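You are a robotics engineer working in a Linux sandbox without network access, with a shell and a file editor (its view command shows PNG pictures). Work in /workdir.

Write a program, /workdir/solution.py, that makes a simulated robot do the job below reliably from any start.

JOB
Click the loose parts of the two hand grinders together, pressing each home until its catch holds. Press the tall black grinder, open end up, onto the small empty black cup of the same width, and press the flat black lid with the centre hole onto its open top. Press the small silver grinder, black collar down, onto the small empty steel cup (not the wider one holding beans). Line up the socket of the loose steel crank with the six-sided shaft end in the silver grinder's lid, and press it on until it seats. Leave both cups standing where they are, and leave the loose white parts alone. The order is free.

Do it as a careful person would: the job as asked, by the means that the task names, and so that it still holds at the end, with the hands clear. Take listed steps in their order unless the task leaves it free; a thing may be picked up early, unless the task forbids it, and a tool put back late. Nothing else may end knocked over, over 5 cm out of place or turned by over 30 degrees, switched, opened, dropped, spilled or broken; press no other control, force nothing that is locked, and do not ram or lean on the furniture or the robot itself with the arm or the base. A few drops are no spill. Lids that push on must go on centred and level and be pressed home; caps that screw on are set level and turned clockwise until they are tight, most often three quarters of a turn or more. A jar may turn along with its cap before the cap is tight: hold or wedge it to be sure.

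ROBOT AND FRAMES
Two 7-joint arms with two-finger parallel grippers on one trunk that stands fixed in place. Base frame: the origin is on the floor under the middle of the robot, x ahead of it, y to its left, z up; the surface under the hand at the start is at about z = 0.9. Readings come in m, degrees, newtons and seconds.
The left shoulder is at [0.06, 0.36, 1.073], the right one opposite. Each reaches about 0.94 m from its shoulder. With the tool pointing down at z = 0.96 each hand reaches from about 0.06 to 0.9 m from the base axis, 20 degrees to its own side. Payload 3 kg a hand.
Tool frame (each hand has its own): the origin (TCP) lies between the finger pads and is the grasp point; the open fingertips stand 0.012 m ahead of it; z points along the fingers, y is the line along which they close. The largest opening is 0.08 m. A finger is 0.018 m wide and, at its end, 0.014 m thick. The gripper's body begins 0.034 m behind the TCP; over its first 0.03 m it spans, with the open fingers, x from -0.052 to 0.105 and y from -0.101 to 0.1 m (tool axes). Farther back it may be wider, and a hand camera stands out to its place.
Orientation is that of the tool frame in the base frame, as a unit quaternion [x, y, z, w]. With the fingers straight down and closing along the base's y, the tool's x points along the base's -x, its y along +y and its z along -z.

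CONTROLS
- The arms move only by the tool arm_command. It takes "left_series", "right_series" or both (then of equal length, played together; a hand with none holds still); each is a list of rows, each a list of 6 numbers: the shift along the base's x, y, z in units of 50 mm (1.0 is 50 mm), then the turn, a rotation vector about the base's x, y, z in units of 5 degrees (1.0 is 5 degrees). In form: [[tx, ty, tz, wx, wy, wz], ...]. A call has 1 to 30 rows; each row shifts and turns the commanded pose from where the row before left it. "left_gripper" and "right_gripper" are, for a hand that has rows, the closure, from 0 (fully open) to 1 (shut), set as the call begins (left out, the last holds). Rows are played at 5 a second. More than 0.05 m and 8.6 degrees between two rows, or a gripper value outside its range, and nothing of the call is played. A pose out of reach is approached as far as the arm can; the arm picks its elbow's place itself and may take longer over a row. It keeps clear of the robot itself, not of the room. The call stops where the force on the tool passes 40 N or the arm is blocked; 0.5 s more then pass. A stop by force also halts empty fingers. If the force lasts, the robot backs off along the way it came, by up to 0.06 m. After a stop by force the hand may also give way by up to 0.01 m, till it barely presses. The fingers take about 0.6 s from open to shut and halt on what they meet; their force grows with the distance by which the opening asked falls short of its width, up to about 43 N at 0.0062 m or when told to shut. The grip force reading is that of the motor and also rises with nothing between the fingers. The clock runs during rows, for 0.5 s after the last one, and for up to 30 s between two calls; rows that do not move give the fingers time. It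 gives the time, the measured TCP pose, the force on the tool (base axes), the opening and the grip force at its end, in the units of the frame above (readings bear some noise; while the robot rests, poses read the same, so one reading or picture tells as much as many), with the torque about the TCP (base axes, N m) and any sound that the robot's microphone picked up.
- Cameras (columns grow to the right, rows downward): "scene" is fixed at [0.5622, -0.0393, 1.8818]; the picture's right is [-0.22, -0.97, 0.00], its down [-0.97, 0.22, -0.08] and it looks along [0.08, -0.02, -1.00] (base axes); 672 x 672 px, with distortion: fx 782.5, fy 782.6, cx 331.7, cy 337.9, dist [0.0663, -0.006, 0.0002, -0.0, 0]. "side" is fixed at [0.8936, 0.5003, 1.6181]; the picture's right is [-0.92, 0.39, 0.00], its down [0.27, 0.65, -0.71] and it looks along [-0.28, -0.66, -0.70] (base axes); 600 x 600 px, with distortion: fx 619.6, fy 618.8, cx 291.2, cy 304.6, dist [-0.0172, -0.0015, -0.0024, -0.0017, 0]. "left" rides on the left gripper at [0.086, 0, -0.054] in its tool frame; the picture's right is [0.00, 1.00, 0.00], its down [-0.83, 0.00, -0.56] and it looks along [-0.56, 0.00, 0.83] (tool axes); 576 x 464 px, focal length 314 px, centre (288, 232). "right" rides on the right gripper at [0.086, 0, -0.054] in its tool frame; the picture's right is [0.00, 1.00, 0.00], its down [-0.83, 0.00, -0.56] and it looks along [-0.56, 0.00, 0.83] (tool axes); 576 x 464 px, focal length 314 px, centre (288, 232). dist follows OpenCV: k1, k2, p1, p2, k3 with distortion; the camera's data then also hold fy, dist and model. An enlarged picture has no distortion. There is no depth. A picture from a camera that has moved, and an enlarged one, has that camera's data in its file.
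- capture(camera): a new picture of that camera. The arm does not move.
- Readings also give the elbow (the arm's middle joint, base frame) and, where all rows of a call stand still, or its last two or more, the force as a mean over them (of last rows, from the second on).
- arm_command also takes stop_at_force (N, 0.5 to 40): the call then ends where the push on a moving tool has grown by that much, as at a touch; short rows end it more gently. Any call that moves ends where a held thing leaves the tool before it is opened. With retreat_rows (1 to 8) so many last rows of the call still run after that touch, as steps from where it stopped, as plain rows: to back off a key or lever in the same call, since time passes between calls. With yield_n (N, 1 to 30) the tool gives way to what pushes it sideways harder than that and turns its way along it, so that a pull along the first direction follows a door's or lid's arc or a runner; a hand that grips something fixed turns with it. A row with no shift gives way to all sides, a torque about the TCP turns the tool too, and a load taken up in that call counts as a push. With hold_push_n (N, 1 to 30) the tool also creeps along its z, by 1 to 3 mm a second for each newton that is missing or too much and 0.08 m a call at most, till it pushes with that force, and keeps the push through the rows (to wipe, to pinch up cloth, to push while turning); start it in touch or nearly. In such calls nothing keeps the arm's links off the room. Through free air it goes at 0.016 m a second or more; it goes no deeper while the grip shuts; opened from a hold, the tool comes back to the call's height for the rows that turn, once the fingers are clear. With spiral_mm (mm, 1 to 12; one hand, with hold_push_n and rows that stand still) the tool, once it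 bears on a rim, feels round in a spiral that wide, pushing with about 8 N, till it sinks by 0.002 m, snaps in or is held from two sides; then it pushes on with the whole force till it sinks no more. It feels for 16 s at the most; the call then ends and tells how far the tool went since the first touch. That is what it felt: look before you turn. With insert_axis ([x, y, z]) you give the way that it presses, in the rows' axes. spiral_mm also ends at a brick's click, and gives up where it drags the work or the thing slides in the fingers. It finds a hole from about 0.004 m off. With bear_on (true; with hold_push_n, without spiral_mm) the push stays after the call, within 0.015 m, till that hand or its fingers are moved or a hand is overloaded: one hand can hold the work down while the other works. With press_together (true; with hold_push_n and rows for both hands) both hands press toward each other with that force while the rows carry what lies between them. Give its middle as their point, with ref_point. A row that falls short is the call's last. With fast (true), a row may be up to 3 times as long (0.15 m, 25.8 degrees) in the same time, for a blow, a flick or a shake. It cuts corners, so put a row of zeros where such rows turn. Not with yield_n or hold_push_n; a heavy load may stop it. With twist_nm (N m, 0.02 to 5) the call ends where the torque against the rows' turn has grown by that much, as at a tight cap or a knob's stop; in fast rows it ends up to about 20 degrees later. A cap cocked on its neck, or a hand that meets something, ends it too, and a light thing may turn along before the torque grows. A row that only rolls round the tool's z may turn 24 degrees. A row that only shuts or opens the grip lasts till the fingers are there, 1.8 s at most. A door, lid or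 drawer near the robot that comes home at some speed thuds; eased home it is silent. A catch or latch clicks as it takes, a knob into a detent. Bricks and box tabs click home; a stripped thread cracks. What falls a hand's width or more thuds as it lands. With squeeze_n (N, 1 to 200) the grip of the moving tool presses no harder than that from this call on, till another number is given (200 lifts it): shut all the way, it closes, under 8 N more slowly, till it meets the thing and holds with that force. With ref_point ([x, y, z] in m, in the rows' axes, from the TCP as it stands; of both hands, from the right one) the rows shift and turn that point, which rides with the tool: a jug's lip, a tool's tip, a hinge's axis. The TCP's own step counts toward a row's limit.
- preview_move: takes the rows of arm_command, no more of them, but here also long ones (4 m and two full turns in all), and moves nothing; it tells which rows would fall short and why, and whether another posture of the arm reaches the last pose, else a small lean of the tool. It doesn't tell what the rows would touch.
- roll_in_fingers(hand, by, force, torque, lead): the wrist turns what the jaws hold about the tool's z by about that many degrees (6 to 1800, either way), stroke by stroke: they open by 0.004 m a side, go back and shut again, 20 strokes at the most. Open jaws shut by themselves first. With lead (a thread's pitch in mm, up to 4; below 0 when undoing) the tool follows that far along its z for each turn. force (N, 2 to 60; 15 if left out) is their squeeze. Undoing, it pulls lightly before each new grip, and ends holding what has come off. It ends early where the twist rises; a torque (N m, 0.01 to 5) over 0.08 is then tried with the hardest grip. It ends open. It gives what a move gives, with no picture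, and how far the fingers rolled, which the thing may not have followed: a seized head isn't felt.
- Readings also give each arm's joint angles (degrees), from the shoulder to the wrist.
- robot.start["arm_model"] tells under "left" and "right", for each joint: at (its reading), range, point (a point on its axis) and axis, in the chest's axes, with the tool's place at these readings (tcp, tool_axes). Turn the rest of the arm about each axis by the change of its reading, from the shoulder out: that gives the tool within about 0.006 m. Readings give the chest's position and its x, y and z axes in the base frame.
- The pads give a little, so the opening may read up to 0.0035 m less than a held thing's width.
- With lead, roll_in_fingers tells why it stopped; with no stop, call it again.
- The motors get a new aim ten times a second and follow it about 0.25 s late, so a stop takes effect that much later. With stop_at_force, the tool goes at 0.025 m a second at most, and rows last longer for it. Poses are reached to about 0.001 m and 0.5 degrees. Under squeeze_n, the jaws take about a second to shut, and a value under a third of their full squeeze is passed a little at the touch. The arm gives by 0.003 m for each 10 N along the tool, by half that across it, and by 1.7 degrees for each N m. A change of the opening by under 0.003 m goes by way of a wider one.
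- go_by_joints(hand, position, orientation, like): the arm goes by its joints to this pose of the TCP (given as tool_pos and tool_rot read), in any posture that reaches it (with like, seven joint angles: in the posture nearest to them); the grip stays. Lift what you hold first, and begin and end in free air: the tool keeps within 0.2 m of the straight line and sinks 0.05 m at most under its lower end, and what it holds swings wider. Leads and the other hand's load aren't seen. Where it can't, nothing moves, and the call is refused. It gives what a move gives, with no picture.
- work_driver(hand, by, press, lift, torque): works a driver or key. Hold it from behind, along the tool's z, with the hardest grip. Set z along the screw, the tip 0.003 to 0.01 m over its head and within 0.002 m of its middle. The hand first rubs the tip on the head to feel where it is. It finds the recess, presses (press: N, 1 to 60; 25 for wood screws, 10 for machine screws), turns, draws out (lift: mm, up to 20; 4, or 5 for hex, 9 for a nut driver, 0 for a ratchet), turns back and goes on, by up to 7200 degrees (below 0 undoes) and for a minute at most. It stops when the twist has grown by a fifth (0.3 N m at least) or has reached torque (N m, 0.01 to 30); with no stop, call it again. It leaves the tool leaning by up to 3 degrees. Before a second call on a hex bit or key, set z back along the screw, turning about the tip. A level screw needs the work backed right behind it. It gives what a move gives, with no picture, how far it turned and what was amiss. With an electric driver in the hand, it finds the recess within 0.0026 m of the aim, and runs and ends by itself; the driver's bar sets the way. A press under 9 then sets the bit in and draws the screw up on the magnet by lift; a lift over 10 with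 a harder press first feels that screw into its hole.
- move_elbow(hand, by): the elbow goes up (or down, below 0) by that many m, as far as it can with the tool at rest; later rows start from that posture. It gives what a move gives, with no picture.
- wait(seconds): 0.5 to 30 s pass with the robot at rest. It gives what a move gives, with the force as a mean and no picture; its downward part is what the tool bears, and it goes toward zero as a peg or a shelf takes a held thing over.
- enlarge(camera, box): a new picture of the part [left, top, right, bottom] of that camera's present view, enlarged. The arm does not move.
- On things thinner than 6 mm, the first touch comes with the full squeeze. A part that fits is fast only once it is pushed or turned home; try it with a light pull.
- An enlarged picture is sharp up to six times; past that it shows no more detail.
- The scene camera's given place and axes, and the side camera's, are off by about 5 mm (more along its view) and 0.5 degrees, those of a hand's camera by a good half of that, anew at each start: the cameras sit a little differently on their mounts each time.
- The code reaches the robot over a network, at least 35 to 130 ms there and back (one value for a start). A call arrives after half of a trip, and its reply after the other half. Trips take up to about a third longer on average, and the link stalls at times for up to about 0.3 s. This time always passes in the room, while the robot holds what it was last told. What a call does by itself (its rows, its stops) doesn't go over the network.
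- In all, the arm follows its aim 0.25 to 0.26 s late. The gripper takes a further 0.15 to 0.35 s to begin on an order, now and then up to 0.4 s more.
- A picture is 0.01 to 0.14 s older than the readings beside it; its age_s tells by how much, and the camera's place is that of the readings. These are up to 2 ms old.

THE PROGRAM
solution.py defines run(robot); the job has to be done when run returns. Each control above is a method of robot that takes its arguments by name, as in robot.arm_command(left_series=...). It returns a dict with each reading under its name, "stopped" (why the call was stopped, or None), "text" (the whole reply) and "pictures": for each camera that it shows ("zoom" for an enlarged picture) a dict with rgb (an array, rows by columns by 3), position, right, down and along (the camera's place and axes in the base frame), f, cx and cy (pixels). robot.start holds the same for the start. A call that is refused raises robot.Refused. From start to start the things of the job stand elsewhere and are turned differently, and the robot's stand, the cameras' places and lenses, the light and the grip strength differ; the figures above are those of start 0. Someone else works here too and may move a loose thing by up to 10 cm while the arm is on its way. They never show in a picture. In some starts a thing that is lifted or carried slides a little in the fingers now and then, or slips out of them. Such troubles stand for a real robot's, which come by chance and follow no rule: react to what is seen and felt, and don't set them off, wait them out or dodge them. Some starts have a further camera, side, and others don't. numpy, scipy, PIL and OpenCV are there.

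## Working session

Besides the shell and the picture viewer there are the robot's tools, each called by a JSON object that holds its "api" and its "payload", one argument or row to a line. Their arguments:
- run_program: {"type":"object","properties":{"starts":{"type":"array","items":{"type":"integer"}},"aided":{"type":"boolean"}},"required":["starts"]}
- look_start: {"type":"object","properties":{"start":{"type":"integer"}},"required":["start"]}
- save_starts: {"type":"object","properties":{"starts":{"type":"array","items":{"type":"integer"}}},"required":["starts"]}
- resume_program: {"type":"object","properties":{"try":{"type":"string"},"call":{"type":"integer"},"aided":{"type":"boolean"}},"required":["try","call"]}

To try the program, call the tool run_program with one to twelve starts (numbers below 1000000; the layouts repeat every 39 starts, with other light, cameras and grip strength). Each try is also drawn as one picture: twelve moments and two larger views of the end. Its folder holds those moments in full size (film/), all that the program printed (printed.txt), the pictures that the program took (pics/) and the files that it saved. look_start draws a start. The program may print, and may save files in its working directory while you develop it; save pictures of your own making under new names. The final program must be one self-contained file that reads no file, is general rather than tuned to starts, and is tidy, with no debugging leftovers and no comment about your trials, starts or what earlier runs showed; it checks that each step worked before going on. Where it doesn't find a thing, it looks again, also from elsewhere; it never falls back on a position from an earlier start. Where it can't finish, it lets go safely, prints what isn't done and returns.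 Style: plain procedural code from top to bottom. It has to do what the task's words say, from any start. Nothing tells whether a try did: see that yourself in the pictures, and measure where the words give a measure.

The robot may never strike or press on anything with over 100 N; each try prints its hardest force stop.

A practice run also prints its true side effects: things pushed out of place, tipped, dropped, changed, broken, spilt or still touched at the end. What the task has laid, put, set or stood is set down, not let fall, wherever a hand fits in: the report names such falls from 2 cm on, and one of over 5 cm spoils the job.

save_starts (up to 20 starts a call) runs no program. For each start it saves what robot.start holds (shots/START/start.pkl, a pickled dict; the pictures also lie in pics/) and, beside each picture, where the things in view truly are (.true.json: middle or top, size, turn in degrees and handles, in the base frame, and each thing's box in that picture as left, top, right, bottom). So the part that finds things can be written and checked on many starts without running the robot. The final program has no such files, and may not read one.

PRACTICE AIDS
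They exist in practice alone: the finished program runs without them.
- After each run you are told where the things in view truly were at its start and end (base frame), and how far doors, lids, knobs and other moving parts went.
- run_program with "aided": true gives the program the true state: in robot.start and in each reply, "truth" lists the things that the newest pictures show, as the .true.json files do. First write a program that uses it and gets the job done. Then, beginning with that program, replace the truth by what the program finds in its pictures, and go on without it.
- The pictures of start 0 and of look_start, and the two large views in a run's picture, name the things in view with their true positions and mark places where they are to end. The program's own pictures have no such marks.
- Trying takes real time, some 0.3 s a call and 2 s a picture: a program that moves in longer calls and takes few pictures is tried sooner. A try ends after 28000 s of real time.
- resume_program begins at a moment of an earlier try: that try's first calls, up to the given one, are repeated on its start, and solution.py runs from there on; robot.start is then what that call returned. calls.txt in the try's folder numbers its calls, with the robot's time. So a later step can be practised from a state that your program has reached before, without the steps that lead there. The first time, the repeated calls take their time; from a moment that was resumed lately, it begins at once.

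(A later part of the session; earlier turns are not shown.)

```bash
cd /workdir; cat src/a_base.py
```

```text
"""Click the loose parts of two hand grinders together.

Each joint is made the same way: find the things, measure the seat and the part
with a hand camera, choose a grip that is in reach and clear of the neighbours,
carry the part over, check how it sits in the fingers, feel it in, press it home.
Lengths are in metres and angles in degrees, in the base frame unless noted.
"""
import cv2
import numpy as np
from scipy import ndimage
from scipy.optimize import least_squares
from scipy.spatial import ConvexHull
from scipy.spatial.transform import Rotation

# ---------------------------------------------------------------- the robot

HANDS = ("left", "right")
SHOULDER = {"left": np.array([0.06, 0.36, 1.073]), "right": np.array([0.06, -0.36, 1.073])}
WRIST_SIGN = {"left": -1, "right": 1}   # the two wrists turn farthest in opposite senses
WRIST_RANGE = (-100, 195)               # usable heading of the tool against the arm's own
ARM_LENGTH = 0.708                      # shoulder to wrist, a little short of stretched
UPPER_ARM = 0.3266
FOREARM = 0.3928
ELBOW_KINK = 12.1                       # how much steeper the forearm is than the line from elbow to wrist
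PARKED = [0, -42, 0, 130, 0, 92, 0]     # joint angles with the elbow up and the hand drawn back
UP = np.array([0.0, 0.0, 1.0])
POINT_DOWN = np.diag([-1.0, 1.0, -1.0])
CAMERA_PLACE = np.array([0.0861, 0.0, -0.0545])
CAMERA_AXES = np.array([[0, -0.828, -0.5607], [1, 0, 0], [0, -0.5607, 0.828]])
FINGERTIP = 0.012                       # how far the fingertips stand ahead of the TCP
FINGER_WIDTH = 0.018
PALM = 0.031                            # how far behind the TCP a held thing may reach

# Balls (x, y, z, radius) in the tool frame that cover the hand, its camera and the wrist.
HAND_BALLS = np.array(
    [[0, y, z, 0.022] for y in np.linspace(-0.084, 0.084, 9) for z in (-0.052, -0.075, -0.095)]
    + [[-0.038, 0, z, 0.022] for z in (-0.055, -0.072)]
    + [[0.094, 0, -0.066, 0.021], [0.07, 0, -0.078, 0.01], [0.05, 0, -0.086, 0.01]]
    + [[0, y, -0.13, 0.03] for y in (-0.07, 0.07)]
    + [[0, 0, z, 0.05] for z in (-0.135, -0.17, -0.21)])

# ---------------------------------------------------------------- the things

RADIUS = 0.0235                         # of both grinders, their cups and the lid
SHAFT_CORNER = 0.003                    # from the middle of the six-sided shaft end to a corner
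SHAFT_DEPTH = 0.002                     # of the shaft end under the silver grinder's top

# A round thing's origin is the middle of its top, the crank's the top of its socket.
HEIGHT = {"black cup": 0.052, "steel cup": 0.052, "black grinder": 0.1225, "silver grinder": 0.1058,
          "lid": 0.013, "crank": 0.0152}
SEAT = {"black grinder": "black cup", "silver grinder": "steel cup", "lid": "black grinder", "crank": "silver grinder"}
RISE = {"black grinder": 0.0996, "silver grinder": 0.0837, "lid": 0.0095, "crank": 0.004}    # over the seat, at home
TIP = {"black grinder": 0.115, "silver grinder": 0.0985, "lid": 0.013, "crank": 0.0145}      # depth of the leading edge
WIDTH = {"black grinder": 0.0467, "silver grinder": 0.0467, "lid": 0.0457, "crank": 0.0126}  # as the shut jaws read it
HANGING = {"lid": 0.048, "crank": 0.123}   # the fingers' height over the table when it hangs clear from them

# How bright each top is against the wood.
SHADE = {"black cup": (0, 0.3), "steel cup": (0.3, 1), "lid": (0.3, 1), "silver grinder": (0.75, 9),
         "black grinder": (0, 0.75)}

# The circles that show on each thing's top (radii) and round each part's wall (radius, depth).
TOP_RINGS = {"black cup": (0.0235, 0.0224), "steel cup": (0.0235, 0.0224), "black grinder": (0.0235, 0.0209),
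             "silver grinder": (0.0233, 0.0082, 0.0058), "lid": (0.023, 0.0082, 0.0057)}
SIDE_RINGS = {"black grinder": ((RADIUS, 0.0107), (RADIUS, 0.0131), (RADIUS, 0.0992), (0.0218, 0.1148)),
              "silver grinder": ((RADIUS, 0.0073), (RADIUS, 0.0179), (RADIUS, 0.0203), (RADIUS, 0.0832),
                                 (0.0218, 0.0974)),
              "lid": ((RADIUS, 0.0066),)}
UNDER_RINGS = ((RADIUS, 0.0074), (0.0057, 0.0074), (0.0202, 0.013), (0.0183, 0.013))   # on an upturned lid

# The crank's x points to the knob and its z along the socket.
CRANK_PITCH = 11.4                      # it lies with its knob end down by so much
CAP_RADIUS = 0.00435
SOCKET_RADIUS = 0.00495
SOCKET_END = 0.014                      # where the socket's wall ends, short of its bevel
CRANK_SIDE = np.array([[-6.8, 3.5, -0.35], [-5.65, 5.45, -0.35], [0, 6.7, -0.35], [27, 5.95, -0.35],
                       [33, 5.8, 0.85], [52, 6, 7.2], [76, 7.25, 7.2]]) / 1000
CRANK_RIDGES = np.array([[-6.75, 3.5, -2.3], [83, 5, 10.5], [83, 5, 43.5]]) / 1000   # ends of edges across it
KNOB = np.array([0.095, 0, 0.027])      # the middle of the knob, which spins
KNOB_SIZE = np.array([0.028, 0.019, 0.035])
CRANK_BALLS = np.array([[0, 0, -0.007, 0.008], [0.015, 0, -0.001, 0.007], [0.03, 0, -0.001, 0.007],
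                        [0.045, 0, 0.005, 0.007], [0.06, 0, 0.006, 0.007], [0.075, 0, 0.006, 0.008],
                        [0.095, 0, 0.018, 0.017], [0.095, 0, 0.031, 0.017]])

AREA = ([0.4, -0.72], [1.1, 0.72])      # the part of the table that is searched and mapped
# Where the left hand looks at the table from: x, y, heading and lean. The right one mirrors it.
LOOKOUTS = ((0.5, 0.36, -10, -10), (0.56, 0.1, 0, -10), (0.76, 0.1, 180, -22), (0.76, 0.36, -170, -22))
# Lines of sight of a hand camera: length, angle from the tool's z towards the fingers, and angle to the side.
SIGHTS = ((0.15, 44, 0), (0.17, 34, 0), (0.2, 20, 0), (0.24, 36, 0))
LOADED_SIGHTS = ((0.17, 34, 0), (0.2, 20, 0), (0.22, 12, 0), (0.21, 25, -26), (0.21, 25, 26))
SHORT = "out of reach"                  # how a reply tells that a row fell short
TALLEST = 0.26                          # the hands start higher over the table than this
PATIENCE = 20                           # how many setbacks are borne before giving up
FINE = 0.002                            # cell of the maps in which things are sought
COARSE = 0.006                          # cell of the map of everything else on the table

# What the program has learned so far: the last reply, the cameras' true mounts, the
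# table's height, where things stand and what each hand carries.
state = {}


# ---------------------------------------------------------------- geometry

def turn(axes, angles):
    return Rotation.from_euler(axes, angles, degrees=True).as_matrix()


def angle_between(axes, other):
    return np.degrees(Rotation.from_matrix(axes @ other.T).magnitude())


def whim():
    """A small random cost that grows with the setbacks, so that what has failed is not just done again."""
    return min(state["setbacks"], 4) * state["random"].uniform()


def attitude(heading, lean):
    """Tool axes with level jaws; a positive lean points the fingers away from the camera."""
    return turn("ZY", [heading, -lean]) @ POINT_DOWN


def bearing(hand, place):
    return np.degrees(np.arctan2(place[1] - SHOULDER[hand][1], place[0] - SHOULDER[hand][0]))


def tool_angles(hand, place, axes):
    """Heading, roll and pitch of the tool, the heading unwrapped the way the wrist can turn."""
    angles = Rotation.from_matrix(axes @ POINT_DOWN).as_euler("ZXY", degrees=True)
    ahead, sign = bearing(hand, place), WRIST_SIGN[hand]
    angles[0] = ahead + sign * ((sign * (angles[0] - ahead) + 135) % 360 - 135)
    return angles


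def wrist_place(hand, place, axes):
    flange = place - 0.207 * axes[:, 2]
    out = flange - SHOULDER[hand]
    out = out - (out @ axes[:, 2]) * axes[:, 2]
    return flange - 0.088 * out / np.linalg.norm(out)


def stretch(hand, place, axes):
    return np.linalg.norm(wrist_place(hand, place, axes) - SHOULDER[hand])


def wrist_bend(hand, place, axes):
    """How far the tool points under or beside the forearm's line; the wrist must not bend back past straight."""
    wrist = wrist_place(hand, place, axes) - SHOULDER[hand]
    length, ahead = np.linalg.norm(wrist), wrist * [1, 1, 0] / np.linalg.norm(wrist[:2])
    pitch = (np.arccos((length ** 2 + FOREARM ** 2 - UPPER_ARM ** 2) / (2 * length * FOREARM))
             - np.arcsin(wrist[2] / length) + np.radians(ELBOW_KINK))
    return 0.5 * abs(axes[:, 2] @ np.cross(UP, ahead)) - axes[:, 2] @ (np.sin(pitch) * ahead + np.cos(pitch) * UP)


def in_reach(hand, place, axes):
    for other, spot, other_axes in state["unreached"]:
        if other == hand and np.linalg.norm(spot - place) < 0.06 and np.trace(axes.T @ other_axes) > 2.88:
            return False
    twist = WRIST_SIGN[hand] * (tool_angles(hand, place, axes)[0] - bearing(hand, place))
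    return (WRIST_RANGE[0] <= twist <= WRIST_RANGE[1] and 0.25 < stretch(hand, place, axes) < ARM_LENGTH
            and wrist_bend(hand, place, axes) > 0.12)


def circle(centre, radius, count=120):
    angle = np.arange(count) * 2 * np.pi / count
    return np.asarray(centre) + radius * np.stack([np.cos(angle), np.sin(angle), 0 * angle], -1)


def placed(balls, place, axes):
    return np.c_[place + balls[:, :3] @ axes.T, balls[:, 3]]


# ---------------------------------------------------------------- keeping clear

def balls_of(name):
    """Balls (x, y, z, radius) in a thing's own frame that cover it."""
    if name == "crank":
        return CRANK_BALLS
    if name == "lid":
        return np.c_[circle(-0.006 * UP, 0.015, 8), np.full(8, 0.009)]
    return np.array([[0, 0, -depth, 0.025] for depth in np.linspace(0.015, HEIGHT[name] - 0.02, 6)])


def is_fallen(name):
    return state["things"][name]["axes"][2, 2] < 0.5


def is_propped(name, axes):
    """Whether a grinder with these axes neither stands nor lies, but leans on something."""
    return "grinder" in name and 0.1 < axes[2, 2] < 0.995


def middle_of(name):
    return (balls_of(name)[:, :3].min(0) + balls_of(name)[:, :3].max(0)) / 2


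def from_edge(places):
    """How far inside the table's outline the places are."""
    return -(places[..., :2] @ state["outline"][:, :2].T + state["outline"][:, 2]).max(-1)


def obstacles(without=()):
    """The things of the job as upright columns (x, y, radius, top)."""
    columns = [np.zeros((0, 4))]
    for name, thing in state["things"].items():
        if name in without:
            continue
        if name == "crank" or is_fallen(name) or is_propped(name, thing["axes"]):
            balls = placed(balls_of(name), thing["place"], thing["axes"])
            columns.append(np.c_[balls[:, :2], balls[:, 3], balls[:, 2] + balls[:, 3]])
        else:
            columns.append([[*thing["place"][:2], RADIUS, thing["place"][2] + 0.007]])
    return np.vstack(columns)


def gaps_to(columns, balls):
    """Each ball's distance from the columns and from everything else that stands on the table."""
    cells = ((balls[:, :3] - [*AREA[0], state["table"]]) / COARSE).T[::-1]
    others = ndimage.map_coordinates(state["room"], cells, order=1, mode="nearest")
    aside = np.linalg.norm(balls[:, None, :2] - columns[:, :2], axis=2) - columns[:, 2]
    above = balls[:, None, 2] - columns[:, 3]
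    things = np.hypot(np.maximum(aside, 0), np.maximum(above, 0)).min(1, initial=1)
    return np.minimum(things, others) - balls[:, 3]


def clearance(hand, place, axes, columns, opening=0.08, load=None):
    """Least distance of the hand, the forearm and the load (balls, tool frame) from the things."""
    fingers = np.array([[0, side * (opening / 2 + out), z, 0.011]
                        for side in (-1, 1) for out, z in ((0.006, 0.004), (0.012, -0.01), (0.019, -0.025))])
    wrist = wrist_place(hand, place, axes)
    back = SHOULDER[hand] + 0.25 * UP - wrist
    bulge = 0.075 * WRIST_SIGN[hand] * np.cross(place - 0.207 * axes[:, 2] - wrist, axes[:, 2]) / 0.088
    forearm = [[*(wrist + aside + back * along / np.linalg.norm(back)), 0.07]
               for along in (0, 0.07, 0.14, 0.21) for aside in (0, bulge)]
    body = np.vstack([placed(HAND_BALLS, place, axes), forearm])
    loose = placed(fingers if load is None else np.vstack([fingers, load]), place, axes)
    over_table = (body[:, 2] - body[:, 3]).min() - state["table"]
    return min(over_table, gaps_to(columns, np.vstack([body, loose])).min())


# ---------------------------------------------------------------- moving

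def tool_pose(hand):
    reply = state["reply"]
    return np.array(reply[hand + "_tool_pos"]), Rotation.from_quat(reply[hand + "_tool_rot"]).as_matrix()


def opening_of(hand):
    return state["reply"][hand + "_finger_gap"]


def listen(reply):
    state["clicks"] += "snap" in reply["text"] or "click" in reply["text"]


def play(robot, hand, rows, **options):
    """Play rows of [shift, turn] and keep track of the pose commanded; return why they were stopped, if so."""
    rows = np.array(rows, float)
    for part in np.split(rows, range(30, len(rows), 30)):
        reply = robot.arm_command(**{hand + "_series": (part / [0.05, 0.05, 0.05, 5, 5, 5]).tolist()}, **options)
        state["reply"], stopped = reply, reply["stopped"] or (SHORT if SHORT in reply["text"] else None)
        listen(reply)
        place, axes = state["aim"][hand]
        for row in part:
            place, axes = place + row[:3], Rotation.from_rotvec(row[3:], degrees=True).as_matrix() @ axes
        state["aim"][hand] = place, axes
        trace(hand, reply, options)  #DBG
        if stopped or "hold_push_n" in options:
            touched = not stopped or "changed by" in stopped
            state["aim"][hand] = tool_pose(hand)[0], axes if touched else tool_pose(hand)[1]
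        if stopped:
            return stopped
    return None


def poses_along(hand, corners, step, twist):
    """Poses along straight lines through the corner poses, the first corner left out."""
    poses = []
    for (place, axes), (next_place, next_axes) in zip(corners, corners[1:]):
        angles, next_angles = tool_angles(hand, place, axes), tool_angles(hand, next_place, next_axes)
        count = int(max(np.linalg.norm(next_place - place) / step, np.linalg.norm(next_angles - angles) / twist)) + 1
        for share in np.arange(1, count + 1) / count:
            poses.append((place + share * (next_place - place),
                          turn("ZXY", angles + share * (next_angles - angles)) @ POINT_DOWN))
    return poses


def move(robot, hand, corners, step=0.035):
    """Move along straight lines through the corner poses; the last row is short, so that it ends true."""
    last, rows = state["aim"][hand], []
    for pose in poses_along(hand, [last] + corners, step, 7.5):
        rows.append(np.r_[pose[0] - last[0], Rotation.from_matrix(pose[1] @ last[1].T).as_rotvec(degrees=True)])
        last = pose
    stopped = play(robot, hand, rows[:-1] + [0.85 * rows[-1], 0.15 * rows[-1], np.zeros(6)])
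    place, axes = state["aim"][hand]
    state["aim"][hand] = place + 0.4 * (tool_pose(hand)[0] - place), axes
    return stopped


def lift(robot, hand, height):
    place, axes = state["aim"][hand]
    move(robot, hand, [(place + height * UP, axes)], step=0.01)


def lower(robot, hand, way, force, step=0.002):
    """Go straight down till the push has grown by the force; say whether it has."""
    count = int(way / step) + 1
    return bool(play(robot, hand, [[0, 0, -way / count, 0, 0, 0]] * count, stop_at_force=force))


def creep(robot, hand, way):
    """Sink with a light push till the tool bears on something; say whether it does within the way."""
    top = tool_pose(hand)[0][2]
    while tool_pose(hand)[0][2] > top - way:
        height = tool_pose(hand)[0][2]
        play(robot, hand, [np.zeros(6)] * 6, hold_push_n=3, insert_axis=[0, 0, -1])
        check_load(hand)
        if height - tool_pose(hand)[0][2] < 0.004:
            return True
    return False


def settle(robot, hand, place, axes, point=np.zeros(3)):
    """Go to the pose, again and again, till a point of the tool truly stands over its place."""
    move(robot, hand, [(place, axes)], step=0.01)
    for _ in range(7):
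        now, now_axes = tool_pose(hand)
        aim = place + (axes - now_axes) @ point
        if np.linalg.norm((now - aim)[:2]) < 0.0004 and abs(now[2] - aim[2]) < 0.0015:
            return
        move(robot, hand, [(aim + 0.003 * UP, axes), (aim, axes)], step=0.01)


def set_jaws(robot, hand, opening, squeeze=200):
    closure = float(np.clip(1 - opening / 0.08, 0, 1))
    play(robot, hand, [np.zeros(6)] * 4, squeeze_n=squeeze, **{hand + "_gripper": closure})


def within_reach(hand, place, axes):
    """The place, drawn towards the shoulder as far as the arm's length asks."""
    inward = (SHOULDER[hand] - place) * [1, 1, 0]
    for _ in range(40):
        if stretch(hand, place, axes) < ARM_LENGTH:
            break
        place = place + 0.005 * inward / np.linalg.norm(inward)
    return place


def route(hand, place, axes):
    """Corner poses of the lowest way to the pose: straight up, across in free air and straight down."""
    held = state["held"][hand]
    columns, load = obstacles(), held["balls"] if held else None
    start, goal, ways = state["aim"][hand], (place, axes), []
    for height in [0, *(state["table"] + np.arange(0.1, 0.41, 0.03))]:
        up, down = ((np.r_[end[0][:2], max(end[0][2], height)], end[1]) for end in (start, goal))
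        legs = [[(within_reach(hand, *pose), pose[1]) for pose in poses_along(hand, leg, 0.02, 7)]
                for leg in ([start, up], [up, down], [down, goal])]
        across = legs[0][-1:] + legs[1]
        room = min(clearance(hand, *pose, columns, opening_of(hand), load) for pose in across)
        if held:
            room = min(room, *((placed(load, *pose) @ [0, 0, 1, -1]).min() - state["table"] for pose in across))
        ways.append((room, sum(legs, [])))
        if room > 0.025:
            break
    return thinned(hand, start, max(ways, key=lambda way: way[0])[1])


def thinned(hand, start, poses):
    """Drop the poses that lie on the straight line between their neighbours."""
    points = np.array([np.r_[place, tool_angles(hand, place, axes) * 0.003] for place, axes in [start] + poses])
    bends = np.linalg.norm(np.diff(points, 2, axis=0), axis=1) > 0.0005
    return [pose for pose, bend in zip(poses, bends) if bend] + poses[-1:]


def travel(robot, hand, place, axes, exact=True):
    """Go to a pose over the things on the table; raises if the hand does not get there, and remembers that."""
    for _ in range(2):
        stopped = move(robot, hand, route(hand, place, axes), step=0.02 if state["held"][hand] else 0.035)
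        check_load(hand)
        if stopped not in (None, SHORT):
            raise RuntimeError(f"the {hand} hand was stopped on its way: {stopped}")
        now, now_axes = tool_pose(hand)
        if np.linalg.norm(now - place) < 0.005 and angle_between(now_axes, axes) < 2:
            return
        state["aim"][hand] = now, now_axes
    state["unreached"].append((hand, place, axes))
    if exact:
        raise RuntimeError(f"the {hand} hand did not reach its place")


def skim(robot, hand, place):
    """Carry the load low towards the place as far as the way is free; say whether it has gone anywhere."""
    (start, axes), columns, free = state["aim"][hand], obstacles(), []
    for pose in poses_along(hand, [(start, axes), (np.r_[place[:2], start[2]], axes)], 0.01, 7):
        room = clearance(hand, *pose, columns, opening_of(hand), state["held"][hand]["balls"])
        if room < 0.03 or not in_reach(hand, *pose):
            break
        free.append(pose)
    if len(free) > 2:
        move(robot, hand, free[-1:], step=0.015)
        check_load(hand)
    return len(free) > 2


def check_load(hand):
    held = state["held"][hand]
    if held and opening_of(hand) < held["width"] - 0.006:
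        state["held"][hand], seat = None, state["things"].get(SEAT[held["name"]])
        if held["name"] != "crank" and seat and np.linalg.norm((tool_pose(hand)[0] - seat["place"])[:2]) < 0.07:
            state["lost over seat"] = hand, held["name"], held["clicks"]
        raise RuntimeError(f"the {held['name']} slipped out of the fingers")


def rise(robot, hand):
    """Go straight up over everything that may stand on the table; a wrist that is at its end is eased first."""
    height = state["table"] + TALLEST
    for _ in range(6):
        place, axes = state["aim"][hand] = tool_pose(hand)
        if place[2] >= height:
            return
        line = poses_along(hand, [(place, axes), (np.r_[place[:2], height + 0.03], axes)], 0.02, 7)
        if move(robot, hand, [(within_reach(hand, *pose), axes) for pose in line]) == SHORT:
            place, axes = tool_pose(hand)
            eased = turn("ZXY", tool_angles(hand, place, axes) * [1, 0.5, 0.5]) @ POINT_DOWN
            move(robot, hand, [(place + 0.005 * UP, eased)])


def park(robot, hand):
    """Bring the empty hand back to where it hides nothing and is out of the other one's way, its elbow up."""
    place, axes = np.array([0.38, SHOULDER[hand][1], state["table"] + 0.35]), attitude(0, 0)
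    if np.linalg.norm(tool_pose(hand)[0] - place) > 0.01:
        travel(robot, hand, place, axes, exact=False)
    if np.linalg.norm(tool_pose(hand)[0] - place) < 0.02 and abs(state["reply"][hand + "_joint angles"][2]) < 70:
        return
    rise(robot, hand)
    if tool_pose(hand)[0][2] < state["table"] + TALLEST:
        raise RuntimeError(f"the {hand} hand cannot rise")
    state["reply"] = robot.go_by_joints(hand=hand, position=place.tolist(), like=PARKED,
                                        orientation=Rotation.from_matrix(axes).as_quat().tolist())
    state["aim"][hand], state["unreached"] = tool_pose(hand), []
    trace(hand, state["reply"], {"joints": 1})  #DBG
```

```bash
cd /workdir; cat src/d_work.py | head -330
```

```text
# ---------------------------------------------------------------- choosing a grip

def fingertip(lean, inset):
    """A point on the fingertips' end, in the tool frame, that nears their lowest edge as the tool leans."""
    return np.array([np.clip(lean * 0.0004, inset - FINGER_WIDTH / 2, FINGER_WIDTH / 2 - inset), 0, FINGERTIP])


def grips_of(name, aside):
    """The tool's poses in the part's frame from which the jaws hold it well and leave its joint free.

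    A grinder that is to be laid down is held across. A crank that is only moved aside may be held by its arm.
    """
    if aside and aside[1]:
        return [(-depth * UP, attitude(0, lean)) for depth in (0.025, 0.045, 0.07)
                for lean in (-105, -90, -75, 75, 90, 105)]
    if "grinder" in name:
        leans = np.arange(50, 71, 5) if is_fallen(name) else np.arange(0, 51, 5)
        depths = np.minimum((PALM - RADIUS * np.sin(np.radians(leans))) / np.cos(np.radians(leans)), 0.027)
        return [(-depth * UP, attitude(0, lean)) for depth, lean in zip(depths, leans)]
    if is_fallen(name):
        return []
    if name == "lid":
        pinches = [([0, 0, -0.0068], lean) for lean in range(-45, 16, 5)]
    else:
        pinches = [([0.002, 0, -0.0055], lean) for lean in range(-25, 41, 5)]
        pinches += [([0.065, 0, 0.0022], lean) for lean in range(5, 21, 5) if aside]
    return [(spot - attitude(0, lean) @ fingertip(lean, 0.002), attitude(0, lean)) for spot, lean in pinches]


def lean_of(axes):
    return np.degrees(np.arctan2(-axes[2, 0], -axes[2, 2]))


def tool_for(grip, place, axes):
    """The tool's pose at which a part in this grip has the given pose."""
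    return place + axes @ grip[0], axes @ grip[1]


def grip_on(tool, place, axes):
    return (tool[0] - place) @ axes, axes.T @ tool[1]


def held_pose(hand):
    (place, axes), grip = tool_pose(hand), state["held"][hand]["grip"]
    return place - axes @ grip[1].T @ grip[0], axes @ grip[1].T


def load_of(name, grip):
    """Balls in the tool frame that cover a part in this grip."""
    return placed(balls_of(name), -grip[0] @ grip[1], grip[1].T)


def cheapest(hand, name, grip, poses, columns, load=None, wider=0):
    """Of the poses that the part may have, the one that suits the arm best: (cost, pose)."""
    best = (np.inf, None)
    for pose in poses:
        low, axes = tool_for(grip, *pose)
        high = low + 0.045 * UP
        if not in_reach(hand, high, axes) or not in_reach(hand, low, axes):
            continue
        room = min(clearance(hand, spot, axes, columns, WIDTH[name] + 0.02 + wider, load) for spot in (low, high))
        twist = abs(tool_angles(hand, low, axes)[0] - bearing(hand, low))
        cost = 3000 * max(0, 0.025 - room) + 0.03 * twist + 300 * max(0, stretch(hand, high, axes) - 0.66) + whim()
        if room > 0.003 and cost < best[0]:
            best = (cost, pose)
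    return best


ANY_TURN = np.array([turn("z", heading) for heading in range(0, 360, 12)])


def home_of(name):
    """Where the part's origin is once it is pressed home."""
    return state["things"][SEAT[name]]["place"] + RISE[name] * UP


def rolled(axes, grip):
    """The axes of a lying grinder, rolled so that the grip comes from above."""
    return axes if (axes @ grip[1])[2, 2] < 0 else axes @ turn("z", 180)


def best_pick(hand, name, grip, wider=0):
    place, axes = state["things"][name]["place"], state["things"][name]["axes"]
    turns = [axes] if name == "crank" else [rolled(axes, grip)] if abs(axes[2, 2]) < 0.5 else ANY_TURN @ axes
    if is_propped(name, axes):
        turns = [axes, axes @ turn("z", 180)]
    return cheapest(hand, name, grip, [(place, axes) for axes in turns], obstacles(without=[name]), wider=wider)


def best_put(hand, name, grip):
    shaft = state["things"][SEAT[name]]["axes"]
    turns = [shaft @ turn("z", heading) for heading in range(0, 360, 60)] if name == "crank" else ANY_TURN
    return cheapest(hand, name, grip, [(home_of(name), axes) for axes in turns],
                    obstacles(without=[name, SEAT[name]]), load_of(name, grip))


def best_rest(hand, name, grip, spot, laid_for):
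    """The best pose for the part on the table, its middle at the spot; a grinder may be laid handy for a hand."""
    rest, height = rests_of(name)[0] if laid_for or name == "crank" else (np.eye(3), HEIGHT[name])
    turns = ANY_TURN @ rest
    if laid_for:
        headings = bearing(laid_for, spot) + WRIST_SIGN[laid_for] * np.arange(130, 181, 10)
        turns = [rolled(turn("z", heading) @ rest, grip) for heading in headings]
    poses = [(np.r_[spot - (axes @ middle_of(name))[:2], state["table"] + height], axes) for axes in turns]
    return cheapest(hand, name, grip, poses, obstacles(without=[name]), load_of(name, grip))


def plan(name, hands=HANDS, aside=None):
    """The hand, grip and poses with which the part is best brought to its seat, or aside (spot, laid for)."""
    plans = []
    for hand in hands:
        for grip in grips_of(name, aside):
            cost, pick = best_pick(hand, name, grip)
            if pick is None:
                continue
            put_cost, put = best_rest(hand, name, grip, *aside) if aside else best_put(hand, name, grip)
            lean = lean_of(pick[1] @ grip[1]) if aside else lean_of(grip[1])
            cost += put_cost + 0.4 * abs(lean) + 3 * max(0, -5 - lean) * (name == "crank")
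            if put is not None:
                plans.append({"name": name, "hand": hand, "grip": grip, "pick": pick, "put": put, "aside": aside,
                              "cost": cost})
    return min(plans, key=lambda one: one["cost"], default=None)


def cost_after(choice):
    """What the choice and the cheapest way to finish after it cost together."""
    name, things, loose = choice["name"], state["things"], state["loose"]
    state["things"] = {**things, name: dict(zip(("place", "axes"), choice["put"]))}
    state["loose"] = loose - {name} if choice["aside"] is None else loose
    early_crank = 20 * (name == "crank" and bool(state["loose"]))
    cost = choice["cost"] + early_crank + best_choice()[0]
    state["things"], state["loose"] = things, loose
    return cost


def open_jobs():
    """The loose parts whose places, and whose seats' places, are known."""
    return [name for name in sorted(state["loose"]) if name in state["things"] and SEAT[name] in state["things"]]


def best_choice():
    """The cost of the cheapest order for the loose parts, and the plan for the first of them."""
    choices = [plan(name) for name in open_jobs() if SEAT[name] not in state["loose"]]
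    costs = [(cost_after(choice), choice) for choice in choices if choice]
    return min(costs, key=lambda one: one[0], default=(sum(1000 + 300 * is_fallen(name) for name in open_jobs()), None))


def free_places(name, near, pull=0.1):
    """Spots on the table with room round them for the part; the best first."""
    spots = level_grid(*AREA, state["table"], 0.02).reshape(-1, 3)
    room = np.minimum(gaps_to(obstacles(without=[name]), np.c_[spots, np.zeros(len(spots))]), from_edge(spots) - 0.03)
    reach = np.min([np.linalg.norm(spots - shoulder, axis=1) for shoulder in SHOULDER.values()], 0)
    worth = np.minimum(room, 0.12) - pull * np.linalg.norm((spots - near)[:, :2], axis=1) - np.maximum(reach - 0.75, 0)
    places = []
    for spot in spots[np.argsort(-worth)[:200], :2]:
        if all(np.linalg.norm(spot - place) > 0.08 for place in places):
            places.append(spot)
    return places


def asides_for(name):
    """Free spots near the part and near its seat, and for a fallen grinder the hands that it may be laid for."""
    places = [state["things"][near]["place"] for near in (name, SEAT[name]) if near in state["things"]]
    spots = [spot for place in places for spot in free_places(name, place)[:2]]
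    if not is_fallen(name):
        return [(spot, None) for spot in np.unique(spots, axis=0)]
    spots += free_places(name, np.array([0.65, 0, 0]), pull=0.5)[:2]
    return [(spot, laid_for) for spot in np.unique(spots, axis=0) for laid_for in (None, *HANDS) if "grinder" in name]


def next_choice():
    """The plan for the next move: a part to its seat or, where it leans or is hemmed in, to a free place."""
    propped = [name for name, thing in state["things"].items() if is_propped(name, thing["axes"])]
    costs = [(np.inf, None) if propped else best_choice()]
    if costs[0][0] > 150:
        choices = [plan(name, aside=aside) for name in propped or open_jobs() for aside in asides_for(name)]
        for choice in filter(None, choices):
            unsteady = choice["name"] == "silver grinder" and not choice["aside"][1]
            costs.append((cost_after(choice) + 50 + 100 * unsteady, choice))
    cost, choice = min(costs, key=lambda one: one[0])
    if not choice:
        raise RuntimeError("no loose part can be reached")
    print("PLAN", choice["name"], choice["hand"], round(lean_of(choice["grip"][1])), round(choice["cost"]), round(cost), choice["aside"])  #DBG
    return choice


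# ---------------------------------------------------------------- taking a part

def has_moved(robot, hand, name):
    """Whether a new picture shows the thing off its known place, or does not show it."""
    thing, loose = state["things"][name], name in state["loose"]

    def outline(eye):
        return edges_of(name, eye) if loose else np.vstack([top_edges(name), wall_edges(RADIUS, -0.012, 0, eye)])

    view = close_up_of(robot, hand, outline, thing["place"], thing["axes"], 0.012)
    spread = [0.012, 0.012, 0.0015 * loose, 0, 0, 6 * (name == "crank" or is_fallen(name))]
    place, axes, score, stay = fit_outline([view], outline, thing["place"], thing["axes"], spread)
    print("   again", name, view["id"], ((place - thing["place"]) * 1000).round(2), round(angle_between(axes, thing["axes"]), 1), round(score, 2), round(stay, 2))  #DBG
    shift = np.linalg.norm((place - thing["place"])[:2])
    return score < 0.2 or (shift > (0.004 if loose else 0.0013) and stay < 0.6 * score)


def measure_seat(robot, hand, name, heading):
    views = measure_top(robot, hand, SEAT[name], heading)
    if name == "crank":
        measure_shaft(views)


def measure_part(robot, hand, name, heading):
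    """Measure a loose part. Where no level top shows, a grinder may lean and a lid may have to be turned over."""
    place, axes = state["things"][name]["place"], state["things"][name]["axes"]
    guesses = [(place, axes)]
    if name != "crank" and axes[2, 2] > 0.995:
        try:
            measure_top(robot, hand, name, heading)
            return
        except RuntimeError:
            state["things"][name] = {"place": place, "axes": axes}
            guesses = [(place - HEIGHT[name] * UP, turn("x", 180))] if name == "lid" else leaning_poses(name, place)
    if not measure_lying(robot, hand, name, guesses, heading):
        del state["things"][name]
        raise RuntimeError(f"the {name} is not where it was seen")
    if name == "lid":
        set_upright(robot, name)


def grasp(robot, hand, name, grip, axes, aside=None):
    """Close the jaws on the part below them, which is turned as the axes say, and lift it."""
    thing = state["things"][name]
    place, tool_axes = tool_for(grip, thing["place"], axes)
    if lower(robot, hand, tool_pose(hand)[0][2] - place[2] - 0.003, 6, step=0.005):
        raise RuntimeError(f"the fingers met something on their way to the {name}")
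    settle(robot, hand, place, tool_axes)
    set_jaws(robot, hand, 0)
    if abs(opening_of(hand) - WIDTH[name]) > 0.003:
        set_jaws(robot, hand, WIDTH[name] + 0.02)
        raise RuntimeError(f"the jaws did not close on the {name}")
    place, tool_axes = grip_on(tool_pose(hand), thing["place"], axes)
    grip = place * [1, 0, 1], attitude(0, lean_of(tool_axes))
    held = {"name": name, "grip": grip, "balls": load_of(name, grip), "aside": aside, "lying": is_fallen(name),
            "width": WIDTH[name], "skew": (np.zeros(3), np.eye(3)), "sure": True,
            "seat checked": is_fallen(name), "clicks": state["clicks"]}
    state["held"][hand] = held
    del state["things"][name]
    if shows_in_hand(hand):
        spread = [0.0006 if name == "crank" else 0.001, 0.0003, 0.001, 0.2, 0.7, 0.2]
        place, axes, score, _ = fit_held(robot, hand, spread)
        if score > 0.35:
            held["skew"] = grip_on((place, axes), *held_pose(hand))
    lift(robot, hand, 0.02)
    check_load(hand)


def take(robot, name, hand, aside=None):
    """Choose a grip on a part that has been measured, go over it, see that it is still there, and take it up."""
    choice = plan(name, [hand], aside)
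    if not choice:
        raise RuntimeError(f"no grip on the {name} is in reach")
    place, axes = tool_for(choice["grip"], *choice["pick"])
    travel(robot, hand, place + 0.045 * UP, axes)
    set_jaws(robot, hand, WIDTH[name] + 0.02)
    if has_moved(robot, hand, name):
        raise RuntimeError(f"the {name} has moved")
    grasp(robot, hand, name, choice["grip"], choice["pick"][1], aside)


def fetch(robot, choice):
    """Measure a part and its seat, and take the part up."""
    name, hand = choice["name"], choice["hand"]
    park(robot, HANDS[hand == "left"])
    set_jaws(robot, hand, 0.08)
    calibrate(robot, hand)
    heading = tool_angles(hand, *tool_for(choice["grip"], *choice["pick"]))[0]
    if choice["aside"] is None:
        measure_seat(robot, hand, name, heading)
    measure_part(robot, hand, name, heading)
    take(robot, name, hand, choice["aside"])


def shows_in_hand(hand):
    """Whether the hand's camera sees the held part's length, and not just its end."""
    return abs(lean_of(state["held"][hand]["grip"][1])) < 73


def fit_held(robot, hand, *spreads):
    """Fit the held part's outline, skewed as the camera saw it when it was taken, to a new picture.

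    Each wider spread is searched only if the one before it gave a poor fit.
    """
    held = state["held"][hand]
    (place, axes), (skew_place, skew_axes) = held_pose(hand), held["skew"]

    def outline(eye):
        edges = edges_of(held["name"], eye)
        if held["name"] == "crank":   # the pads cover the sides of its head
            edges = edges[(np.abs(edges[:, 0, 1]) < 0.0058) | (edges[:, 0, 0] > 0.016)]
        return edges @ skew_axes.T + [skew_place, np.zeros(3)]

    view = close_up_of(robot, hand, outline, place, axes, min(spreads[0][2], 0.02) + 0.002)
    points, fits = outline((camera_of(view)[0] - place) @ axes)[:, 0], []
    for spread in spreads:
        fit = fit_outline([view], outline, place, axes, spread, axes)
        shown = max(0.5, np.isfinite(sample(view["light"], project(view, fit[0] + points @ fit[1].T))).mean())
        fits.append((fit[0], fit[1], fit[2] / shown, fit[3] / shown))
        slide = fit[0] - TIP[held["name"]] * fit[1][:, 2] - place + TIP[held["name"]] * axes[:, 2]  #DBG
        print("   grip", held["name"], view["id"], "tip", (slide @ axes * 1000).round(2), "turn", Rotation.from_matrix(axes.T @ fit[1]).as_rotvec(degrees=True).round(1), round(fits[-1][2], 2), round(fits[-1][3], 2), true_grip(hand))  #DBG
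        if fits[-1][2] > 0.55:
            break
    return fits[-1] if fits[-1][2] > 1.2 * fits[0][2] else fits[0]


def check_grip(robot, hand):
    """See how the part sits in the fingers and take note; say whether it has slid by much.

    A part slides up or down and swings about the pads. It hardly tilts across them,
    unless it is a grinder that hangs by its rim.
    """
    held, before = state["held"][hand], held_pose(hand)
    if "grinder" in held["name"]:
        spreads = [0.007, 0.0003, 0.035, 0.2, 25, 0.2], [0.008, 0.001, 0.04, 7, 28, 0.2]
    else:
        spreads = ([0.0006, 0.0003, 0.006, 0.2, 15, 0.2],)
    place, axes, score, stay = fit_held(robot, hand, *spreads)
    held["sure"] = score > 0.35
    if stay > 0.88 * score or not held["sure"]:
        return False
    print("SLID")  #DBG
```

```bash
cd /workdir; tail -n +331 src/d_work.py; cat src/e_run.py
```

```text
    held["grip"] = grip_on(tool_pose(hand), place, axes)
    held["balls"] = load_of(held["name"], held["grip"])
    return np.linalg.norm(place - before[0]) > 0.003 or angle_between(axes, before[1]) > 3


# ---------------------------------------------------------------- making a joint

def sits_well(hand):
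    """Whether the last look at the held part showed it clearly, with the pads on enough of it."""
    held = state["held"][hand]
    return held["sure"] and not ("grinder" in held["name"] and held["grip"][0][2] > 0.001)


def bring(robot, hand):
    """Carry the part over its seat and check both once more; return how the part is to be turned."""
    held = state["held"][hand]
    name = held["name"]
    if skim(robot, hand, home_of(name)) and "grinder" in name:
        check_grip(robot, hand)
    for _ in range(5):
        _, pose = best_put(hand, name, held["grip"])
        if pose is None or not sits_well(hand):
            break
        place, axes = tool_for(held["grip"], *pose)
        ahead = np.cross(axes[:, 1], UP) * 0.0005 * max(0, -lean_of(axes))
        travel(robot, hand, place + ahead + (TIP[name] - RISE[name] + 0.03) * UP, axes)
        if check_grip(robot, hand) or not sits_well(hand):
            continue
        if held["seat checked"] or not has_moved(robot, hand, SEAT[name]):
            held["seat checked"] = False
            return pose[1]
        measure_seat(robot, hand, name, tool_angles(hand, place, axes)[0])
        held["seat checked"] = True
    put_down(robot, hand)
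    raise RuntimeError(f"the {name} cannot be brought to its seat in this grip")


def tip_offset(hand):
    """Where the held part's leading end is against its place at home."""
    name, (place, axes) = state["held"][hand]["name"], held_pose(hand)
    return place - TIP[name] * (axes[:, 2] - UP) - home_of(name)


def feel_in(robot, hand, axes, clicks, misses):
    """Sink the part into its seat and say whether it went in.

    Each landing on the rim makes that spot an unlikely place for the opening, and the
    next try goes where the opening is then most likely to be. A crank that lands on the
    sunken shaft end is off by only a little.
    """
    held = state["held"][hand]
    name, grip = held["name"], held["grip"]
    way = TIP[name] - RISE[name]
    tip = (-TIP[name] * UP - grip[0]) @ grip[1]
    spots = level_grid([-0.003, -0.003], [0.00305, 0.00305], 0, 0.0001)
    above = way + 0.004
    for attempt in range(5):
        odds = (1 + (spots ** 2).sum(2) / 0.0007 ** 2) ** -2
        for miss in misses:
            away = np.linalg.norm((spots - miss)[..., :2], axis=2)
            on_shaft = name == "crank" and miss[2] < way - SHAFT_DEPTH / 2
            odds *= 1 - 0.85 * np.exp(-(away / (0.0004 if on_shaft else 0.0006)) ** 4)
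            odds *= 1 + 4 * on_shaft * np.exp(-(away / 0.0012) ** 4)
        aim = spots.reshape(-1, 3)[ndimage.gaussian_filter(odds, 4).argmax()]
        settle(robot, hand, *tool_for(grip, home_of(name) + aim + above * UP, axes), point=tip)
        if not creep(robot, hand, above + 0.006):
            raise RuntimeError(f"the {name} found no seat under it")
        landing = tip_offset(hand)
        print("FEEL", name, (aim * 1000).round(1), (landing * 1000).round(1))  #DBG
        if state["clicks"] > clicks or landing[2] < 0.6 * way:
            return True
        if attempt and landing[2] > way + 0.0016:   # too high for the rim, so it has slid in the fingers
            return False
        misses.append(landing)
        above = max(landing[2], way - 0.001) + 0.0025
        lift(robot, hand, 0.003)
    return False


def press(robot, hand, clicks, forces, way):
    """Press straight down, harder each time, till more than so many clicks have been heard."""
    for force in forces:
        lower(robot, hand, way + 0.0006 * force, force)
        print("PRESS", force, (tool_pose(hand)[0] * 1000).round(1), state["clicks"] - clicks)  #DBG
        if state["clicks"] > clicks:
            return True
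    return False


def release(robot, hand):
    """Open the jaws, note where the part stays, and rise clear of it."""
    name, (place, axes) = state["held"][hand]["name"], held_pose(hand)
    state["things"][name] = {"place": place, "axes": axes if name == "crank" or axes[2, 2] < 0.5 else np.eye(3)}
    state["held"][hand] = None
    set_jaws(robot, hand, WIDTH[name] + 0.02)
    lift(robot, hand, 0.04 if "grinder" in name else 0.02)


def stand_over_foot(robot, hand):
    """Swing a grinder that has slid down to the table upright over its foot; say whether it was down there."""
    held = state["held"][hand]
    height = HEIGHT[held["name"]]
    for _ in range(3):
        place, axes = held_pose(hand)
        foot = place - height * axes[:, 2]
        if "grinder" not in held["name"] or axes[2, 2] < 0.8 or foot[2] > state["table"] + 0.012:
            return False
        upright = Rotation.from_rotvec(np.cross(axes[:, 2], UP)).as_matrix() @ axes
        move(robot, hand, [tool_for(held["grip"], np.r_[foot[:2], state["table"] + height + 0.001], upright)], 0.004)
        check_load(hand)
        if not check_grip(robot, hand):
            break
    return True


def carry_aside(robot, hand):
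    """Bring the held part over a free place of the table."""
    held = state["held"][hand]
    name = held["name"]
    asides = [(spot, hand if held["lying"] else None) for spot in free_places(name, tool_pose(hand)[0], pull=0.5)]
    for aside in filter(None, [held["aside"], *asides]):
        _, pose = best_rest(hand, name, held["grip"], *aside)
        if pose is not None:
            break
    else:
        raise RuntimeError(f"there is no free place for the {name}")
    if held["aside"]:
        skim(robot, hand, tool_for(held["grip"], *pose)[0])
    for _ in range(3):
        travel(robot, hand, *tool_for(held["grip"], pose[0] + 0.02 * UP, pose[1]))
        if not shows_in_hand(hand) or not check_grip(robot, hand) or stand_over_foot(robot, hand):
            break


def put_down(robot, hand):
    """Set the held part down on the table and let it go."""
    if not stand_over_foot(robot, hand):
        carry_aside(robot, hand)
    creep(robot, hand, 0.06)
    release(robot, hand)


def press_with_fingertips(robot, hand, name, clicks):
    """Push a part that is already in its seat the rest of the way, with shut fingers on its middle."""
    axes = state["aim"][hand][1]
    place = state["things"][name]["place"] - axes @ fingertip(lean_of(axes), 0)
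    set_jaws(robot, hand, 0)
    settle(robot, hand, place + 0.006 * UP, axes)
    home = press(robot, hand, clicks, (12, 20, 30), 0.012)
    print("HOME", name, ((tool_pose(hand)[0] + axes @ fingertip(lean_of(axes), 0) - home_of(name)) * 1000).round(1), home)  #DBG
    lift(robot, hand, 0.03)
    return home


def press_home(robot, hand, axes, clicks):
    """Press the part that has entered its seat and let it go; if it does not click, hold it again."""
    name, grip = state["held"][hand]["name"], state["held"][hand]["grip"]
    clicked = press(robot, hand, clicks, (12, 20, 30) if "grinder" in name else (8,), 0.008)
    print("LEFT", name, (tip_offset(hand) * 1000).round(1))  #DBG
    if not clicked and ("grinder" in name or tip_offset(hand)[2] > 0.5 * (TIP[name] - RISE[name])):
        return False
    release(robot, hand)
    if "grinder" in name or press_with_fingertips(robot, hand, name, clicks):
        return True
    set_jaws(robot, hand, WIDTH[name] + 0.02)
    grasp(robot, hand, name, grip, axes)
    return False


def note_home(name):
    state["things"][name]["place"][2] = home_of(name)[2]
    state["loose"].remove(name)
    print(f"the {name} has clicked onto the {SEAT[name]}")
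    print("DONE", name)  #DBG


def fit_in(robot, hand):
    """Bring the held part to its seat and press it in till its catch clicks."""
    name, misses = state["held"][hand]["name"], []
    for _ in range(5):
        axes, clicks = bring(robot, hand), state["clicks"]
        if feel_in(robot, hand, axes, clicks, misses) and press_home(robot, hand, axes, clicks):
            note_home(name)
            return
        lift(robot, hand, 0.025)
    put_down(robot, hand)
    raise RuntimeError(f"the {name} did not go home")


def clear_seat(robot, hand, name, clicks):
    """Look whether a round part that slipped out over its seat rests on it; unless it is home, take it up again."""
    home, way = home_of(name), TIP[name] - RISE[name]
    state["things"][name] = {"place": home + way * UP, "axes": np.eye(3)}
    views = two_views(robot, hand, circle(home + way * UP, 0.01, 4), tool_angles(hand, *tool_pose(hand))[0])
    place, axes, score, _ = fit_outline(views, lambda eye: top_edges(name), home + (way / 2 + 0.003) * UP, np.eye(3),
                                        [0.02, 0.02, way / 2 + 0.004, 12, 12, 0])
    print("PERCH", name, ((place - home) * 1000).round(1), axes[:, 2].round(2), round(score, 2))  #DBG
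    if score < 0.4 or place[2] < home[2] - 0.003:
        del state["things"][name]
        return
    state["things"][name]["place"] = place
    if state["clicks"] > clicks and np.linalg.norm(place - home) < 0.002:
        note_home(name)
        return
    state["lost over seat"] = hand, name, clicks
    take(robot, name, hand)
    del state["lost over seat"]


# ---------------------------------------------------------------- righting a fallen crank or lid

def righting_plan(name):
    """The hand, the tool's pose to pinch a fallen crank's knob or an upturned lid, and its pose with that upright."""
    place, axes = state["things"][name]["place"], state["things"][name]["axes"]
    pinch = place + axes @ (KNOB + 0.004 * UP if name == "crank" else np.zeros(3))
    heading = np.degrees(np.arctan2(axes[1, 2], axes[0, 2])) if name == "crank" else 0
    upright = (KNOB, attitude(180, 30 - CRANK_PITCH)) if name == "crank" else (0.004 * UP, attitude(0, 30))
    plans = []
    for hand in HANDS:
        picks = []
        for lean in range(-45, 1, 5):
            tool_axes = attitude(heading, lean)
            low = np.r_[pinch[:2], state["table"] + 0.001 - tool_axes[2] @ fingertip(2 * lean, 0)]
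            grip = grip_on((low + (name == "lid") * np.array([0.006, 0, 0]) * np.sin(np.radians(-lean)), tool_axes),
                           place, axes)
            cost, pose = best_pick(hand, name, grip, 0.012 * (name == "crank"))
            if pose is not None:
                picks.append((cost + 2 * lean, tool_for(grip, *pose)))
        for spot in free_places(name, place)[:4] if picks else []:
            cost, pose = best_rest(hand, name, upright, spot, False)
            if pose is None:
                continue
            (pick_cost, pick), (end, end_axes) = min(picks, key=lambda one: one[0]), tool_for(upright, *pose)
            if in_reach(hand, end + HANGING[name] * (UP - np.cross(UP, end_axes[:, 1])), end_axes):
                plans.append((pick_cost + cost + 50 * np.linalg.norm(spot - place[:2]), hand, pick, (end, end_axes)))
    return min(plans, key=lambda one: one[0], default=[None])[1:]


def set_upright(robot, name):
    """Pinch the part lightly, tip it up and drag it down over the table, so that it swings round between the pads."""
    found = righting_plan(name)
    if not found:
        return
    hand, pick, (place, axes) = found
    park(robot, HANDS[hand == "left"])
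    travel(robot, hand, pick[0] + 0.045 * UP, pick[1])
    width = KNOB_SIZE[0] if name == "crank" else WIDTH[name]
    set_jaws(robot, hand, width + 0.016)
    if has_moved(robot, hand, name) or lower(robot, hand, 0.045, 6, step=0.005):
        raise RuntimeError(f"the {name} is not as it was seen")
    set_jaws(robot, hand, 0, squeeze=12)
    del state["things"][name]
    hanging, back = HANGING[name], np.cross(UP, axes[:, 1])
    lift(robot, hand, hanging - 0.015)
    state["held"][hand] = {"name": name, "balls": np.array([[0, 0, 0, hanging - 0.028]]), "width": width - 0.008,
                           "clicks": state["clicks"]}
    try:
        travel(robot, hand, np.r_[(place - hanging * back)[:2], state["table"] + hanging], axes, exact=False)
    finally:
        for _ in range(25):
            if tool_pose(hand)[0][2] < place[2] + 0.003 or not state["held"][hand]:
                break
            play(robot, hand, [np.r_[0.0016 * back, 0, 0, 0]] * 5, hold_push_n=4, insert_axis=[0, 0, -1])
        state["held"][hand] = None
        set_jaws(robot, hand, width + 0.016)
    raise RuntimeError(f"the {name} has been turned over and has to be found again")


# ---------------------------------------------------------------- the job

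def begin(robot):
    shape = level_grid(*AREA, 0, COARSE).shape[:2]
    state.update(reply=robot.start, lens=robot.start["pictures"], clicks=0, table=0.9, tables=[], things={},
                 loose=set(SEAT), held=dict.fromkeys(HANDS), mount={hand: np.zeros(6) for hand in HANDS},
                 calibrated=set(), clutter=np.zeros(shape, bool), doubts=[], unreached=[], setbacks=0,
                 random=np.random.default_rng(0))
    state["aim"] = {hand: tool_pose(hand) for hand in HANDS}
    map_room(np.zeros(shape))


def holding_hand():
    return next((hand for hand in HANDS if state["held"][hand]), None)


def recover(robot):
    """Go on after a setback that has left a part in a hand, or perhaps on top of its seat."""
    hand = holding_hand()
    if not hand:
        clear_seat(robot, *state.pop("lost over seat"))
    elif follow_seat(robot, hand) and state["held"][hand]["aside"] is None:
        measure_seat(robot, hand, state["held"][hand]["name"], tool_angles(hand, *tool_pose(hand))[0])
        fit_in(robot, hand)
    else:
        put_down(robot, hand)


def work(robot):
    """Find the things and join them; raises at the first step that does not work."""
    survey(robot)
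    for name in open_jobs():
        if "grinder" not in name and is_fallen(name):
            set_upright(robot, name)
    for _ in range(8):
        choice = next_choice()
        fetch(robot, choice)
        (fit_in if choice["aside"] is None else put_down)(robot, choice["hand"])
        if not state["loose"]:
            return
    raise RuntimeError("the parts were only moved about")


def finish(robot):
    """Let go of what is still held, bring both hands clear, and tell what is not done."""
    for hand in HANDS:
        try:
            if state["held"][hand]:
                put_down(robot, hand)
        except (RuntimeError, robot.Refused) as trouble:
            print(trouble)
        if state["held"][hand]:
            lower(robot, hand, tool_pose(hand)[0][2] - state["table"], 4, step=0.005)
            release(robot, hand)
        try:
            rise(robot, hand)
            park(robot, hand)
        except (RuntimeError, robot.Refused) as trouble:
            print(trouble)
    for name in sorted(state["loose"]):
        print(f"not done: the {name} is not on the {SEAT[name]}")


def run(robot):
    begin(robot)
    while state["loose"] and state["setbacks"] < PATIENCE:
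        try:
            (recover if holding_hand() or "lost over seat" in state else work)(robot)
        except (RuntimeError, ValueError, KeyError, robot.Refused) as trouble:
            print("setback:", trouble)
            print("ERR", repr(trouble) if isinstance(trouble, KeyError) else trouble)  #DBG
            state["setbacks"] += 1
    finish(robot)
    capture(robot, "scene"); print("END", state["loose"], state["setbacks"], state["clicks"], " " * 3000)  #DBG
```

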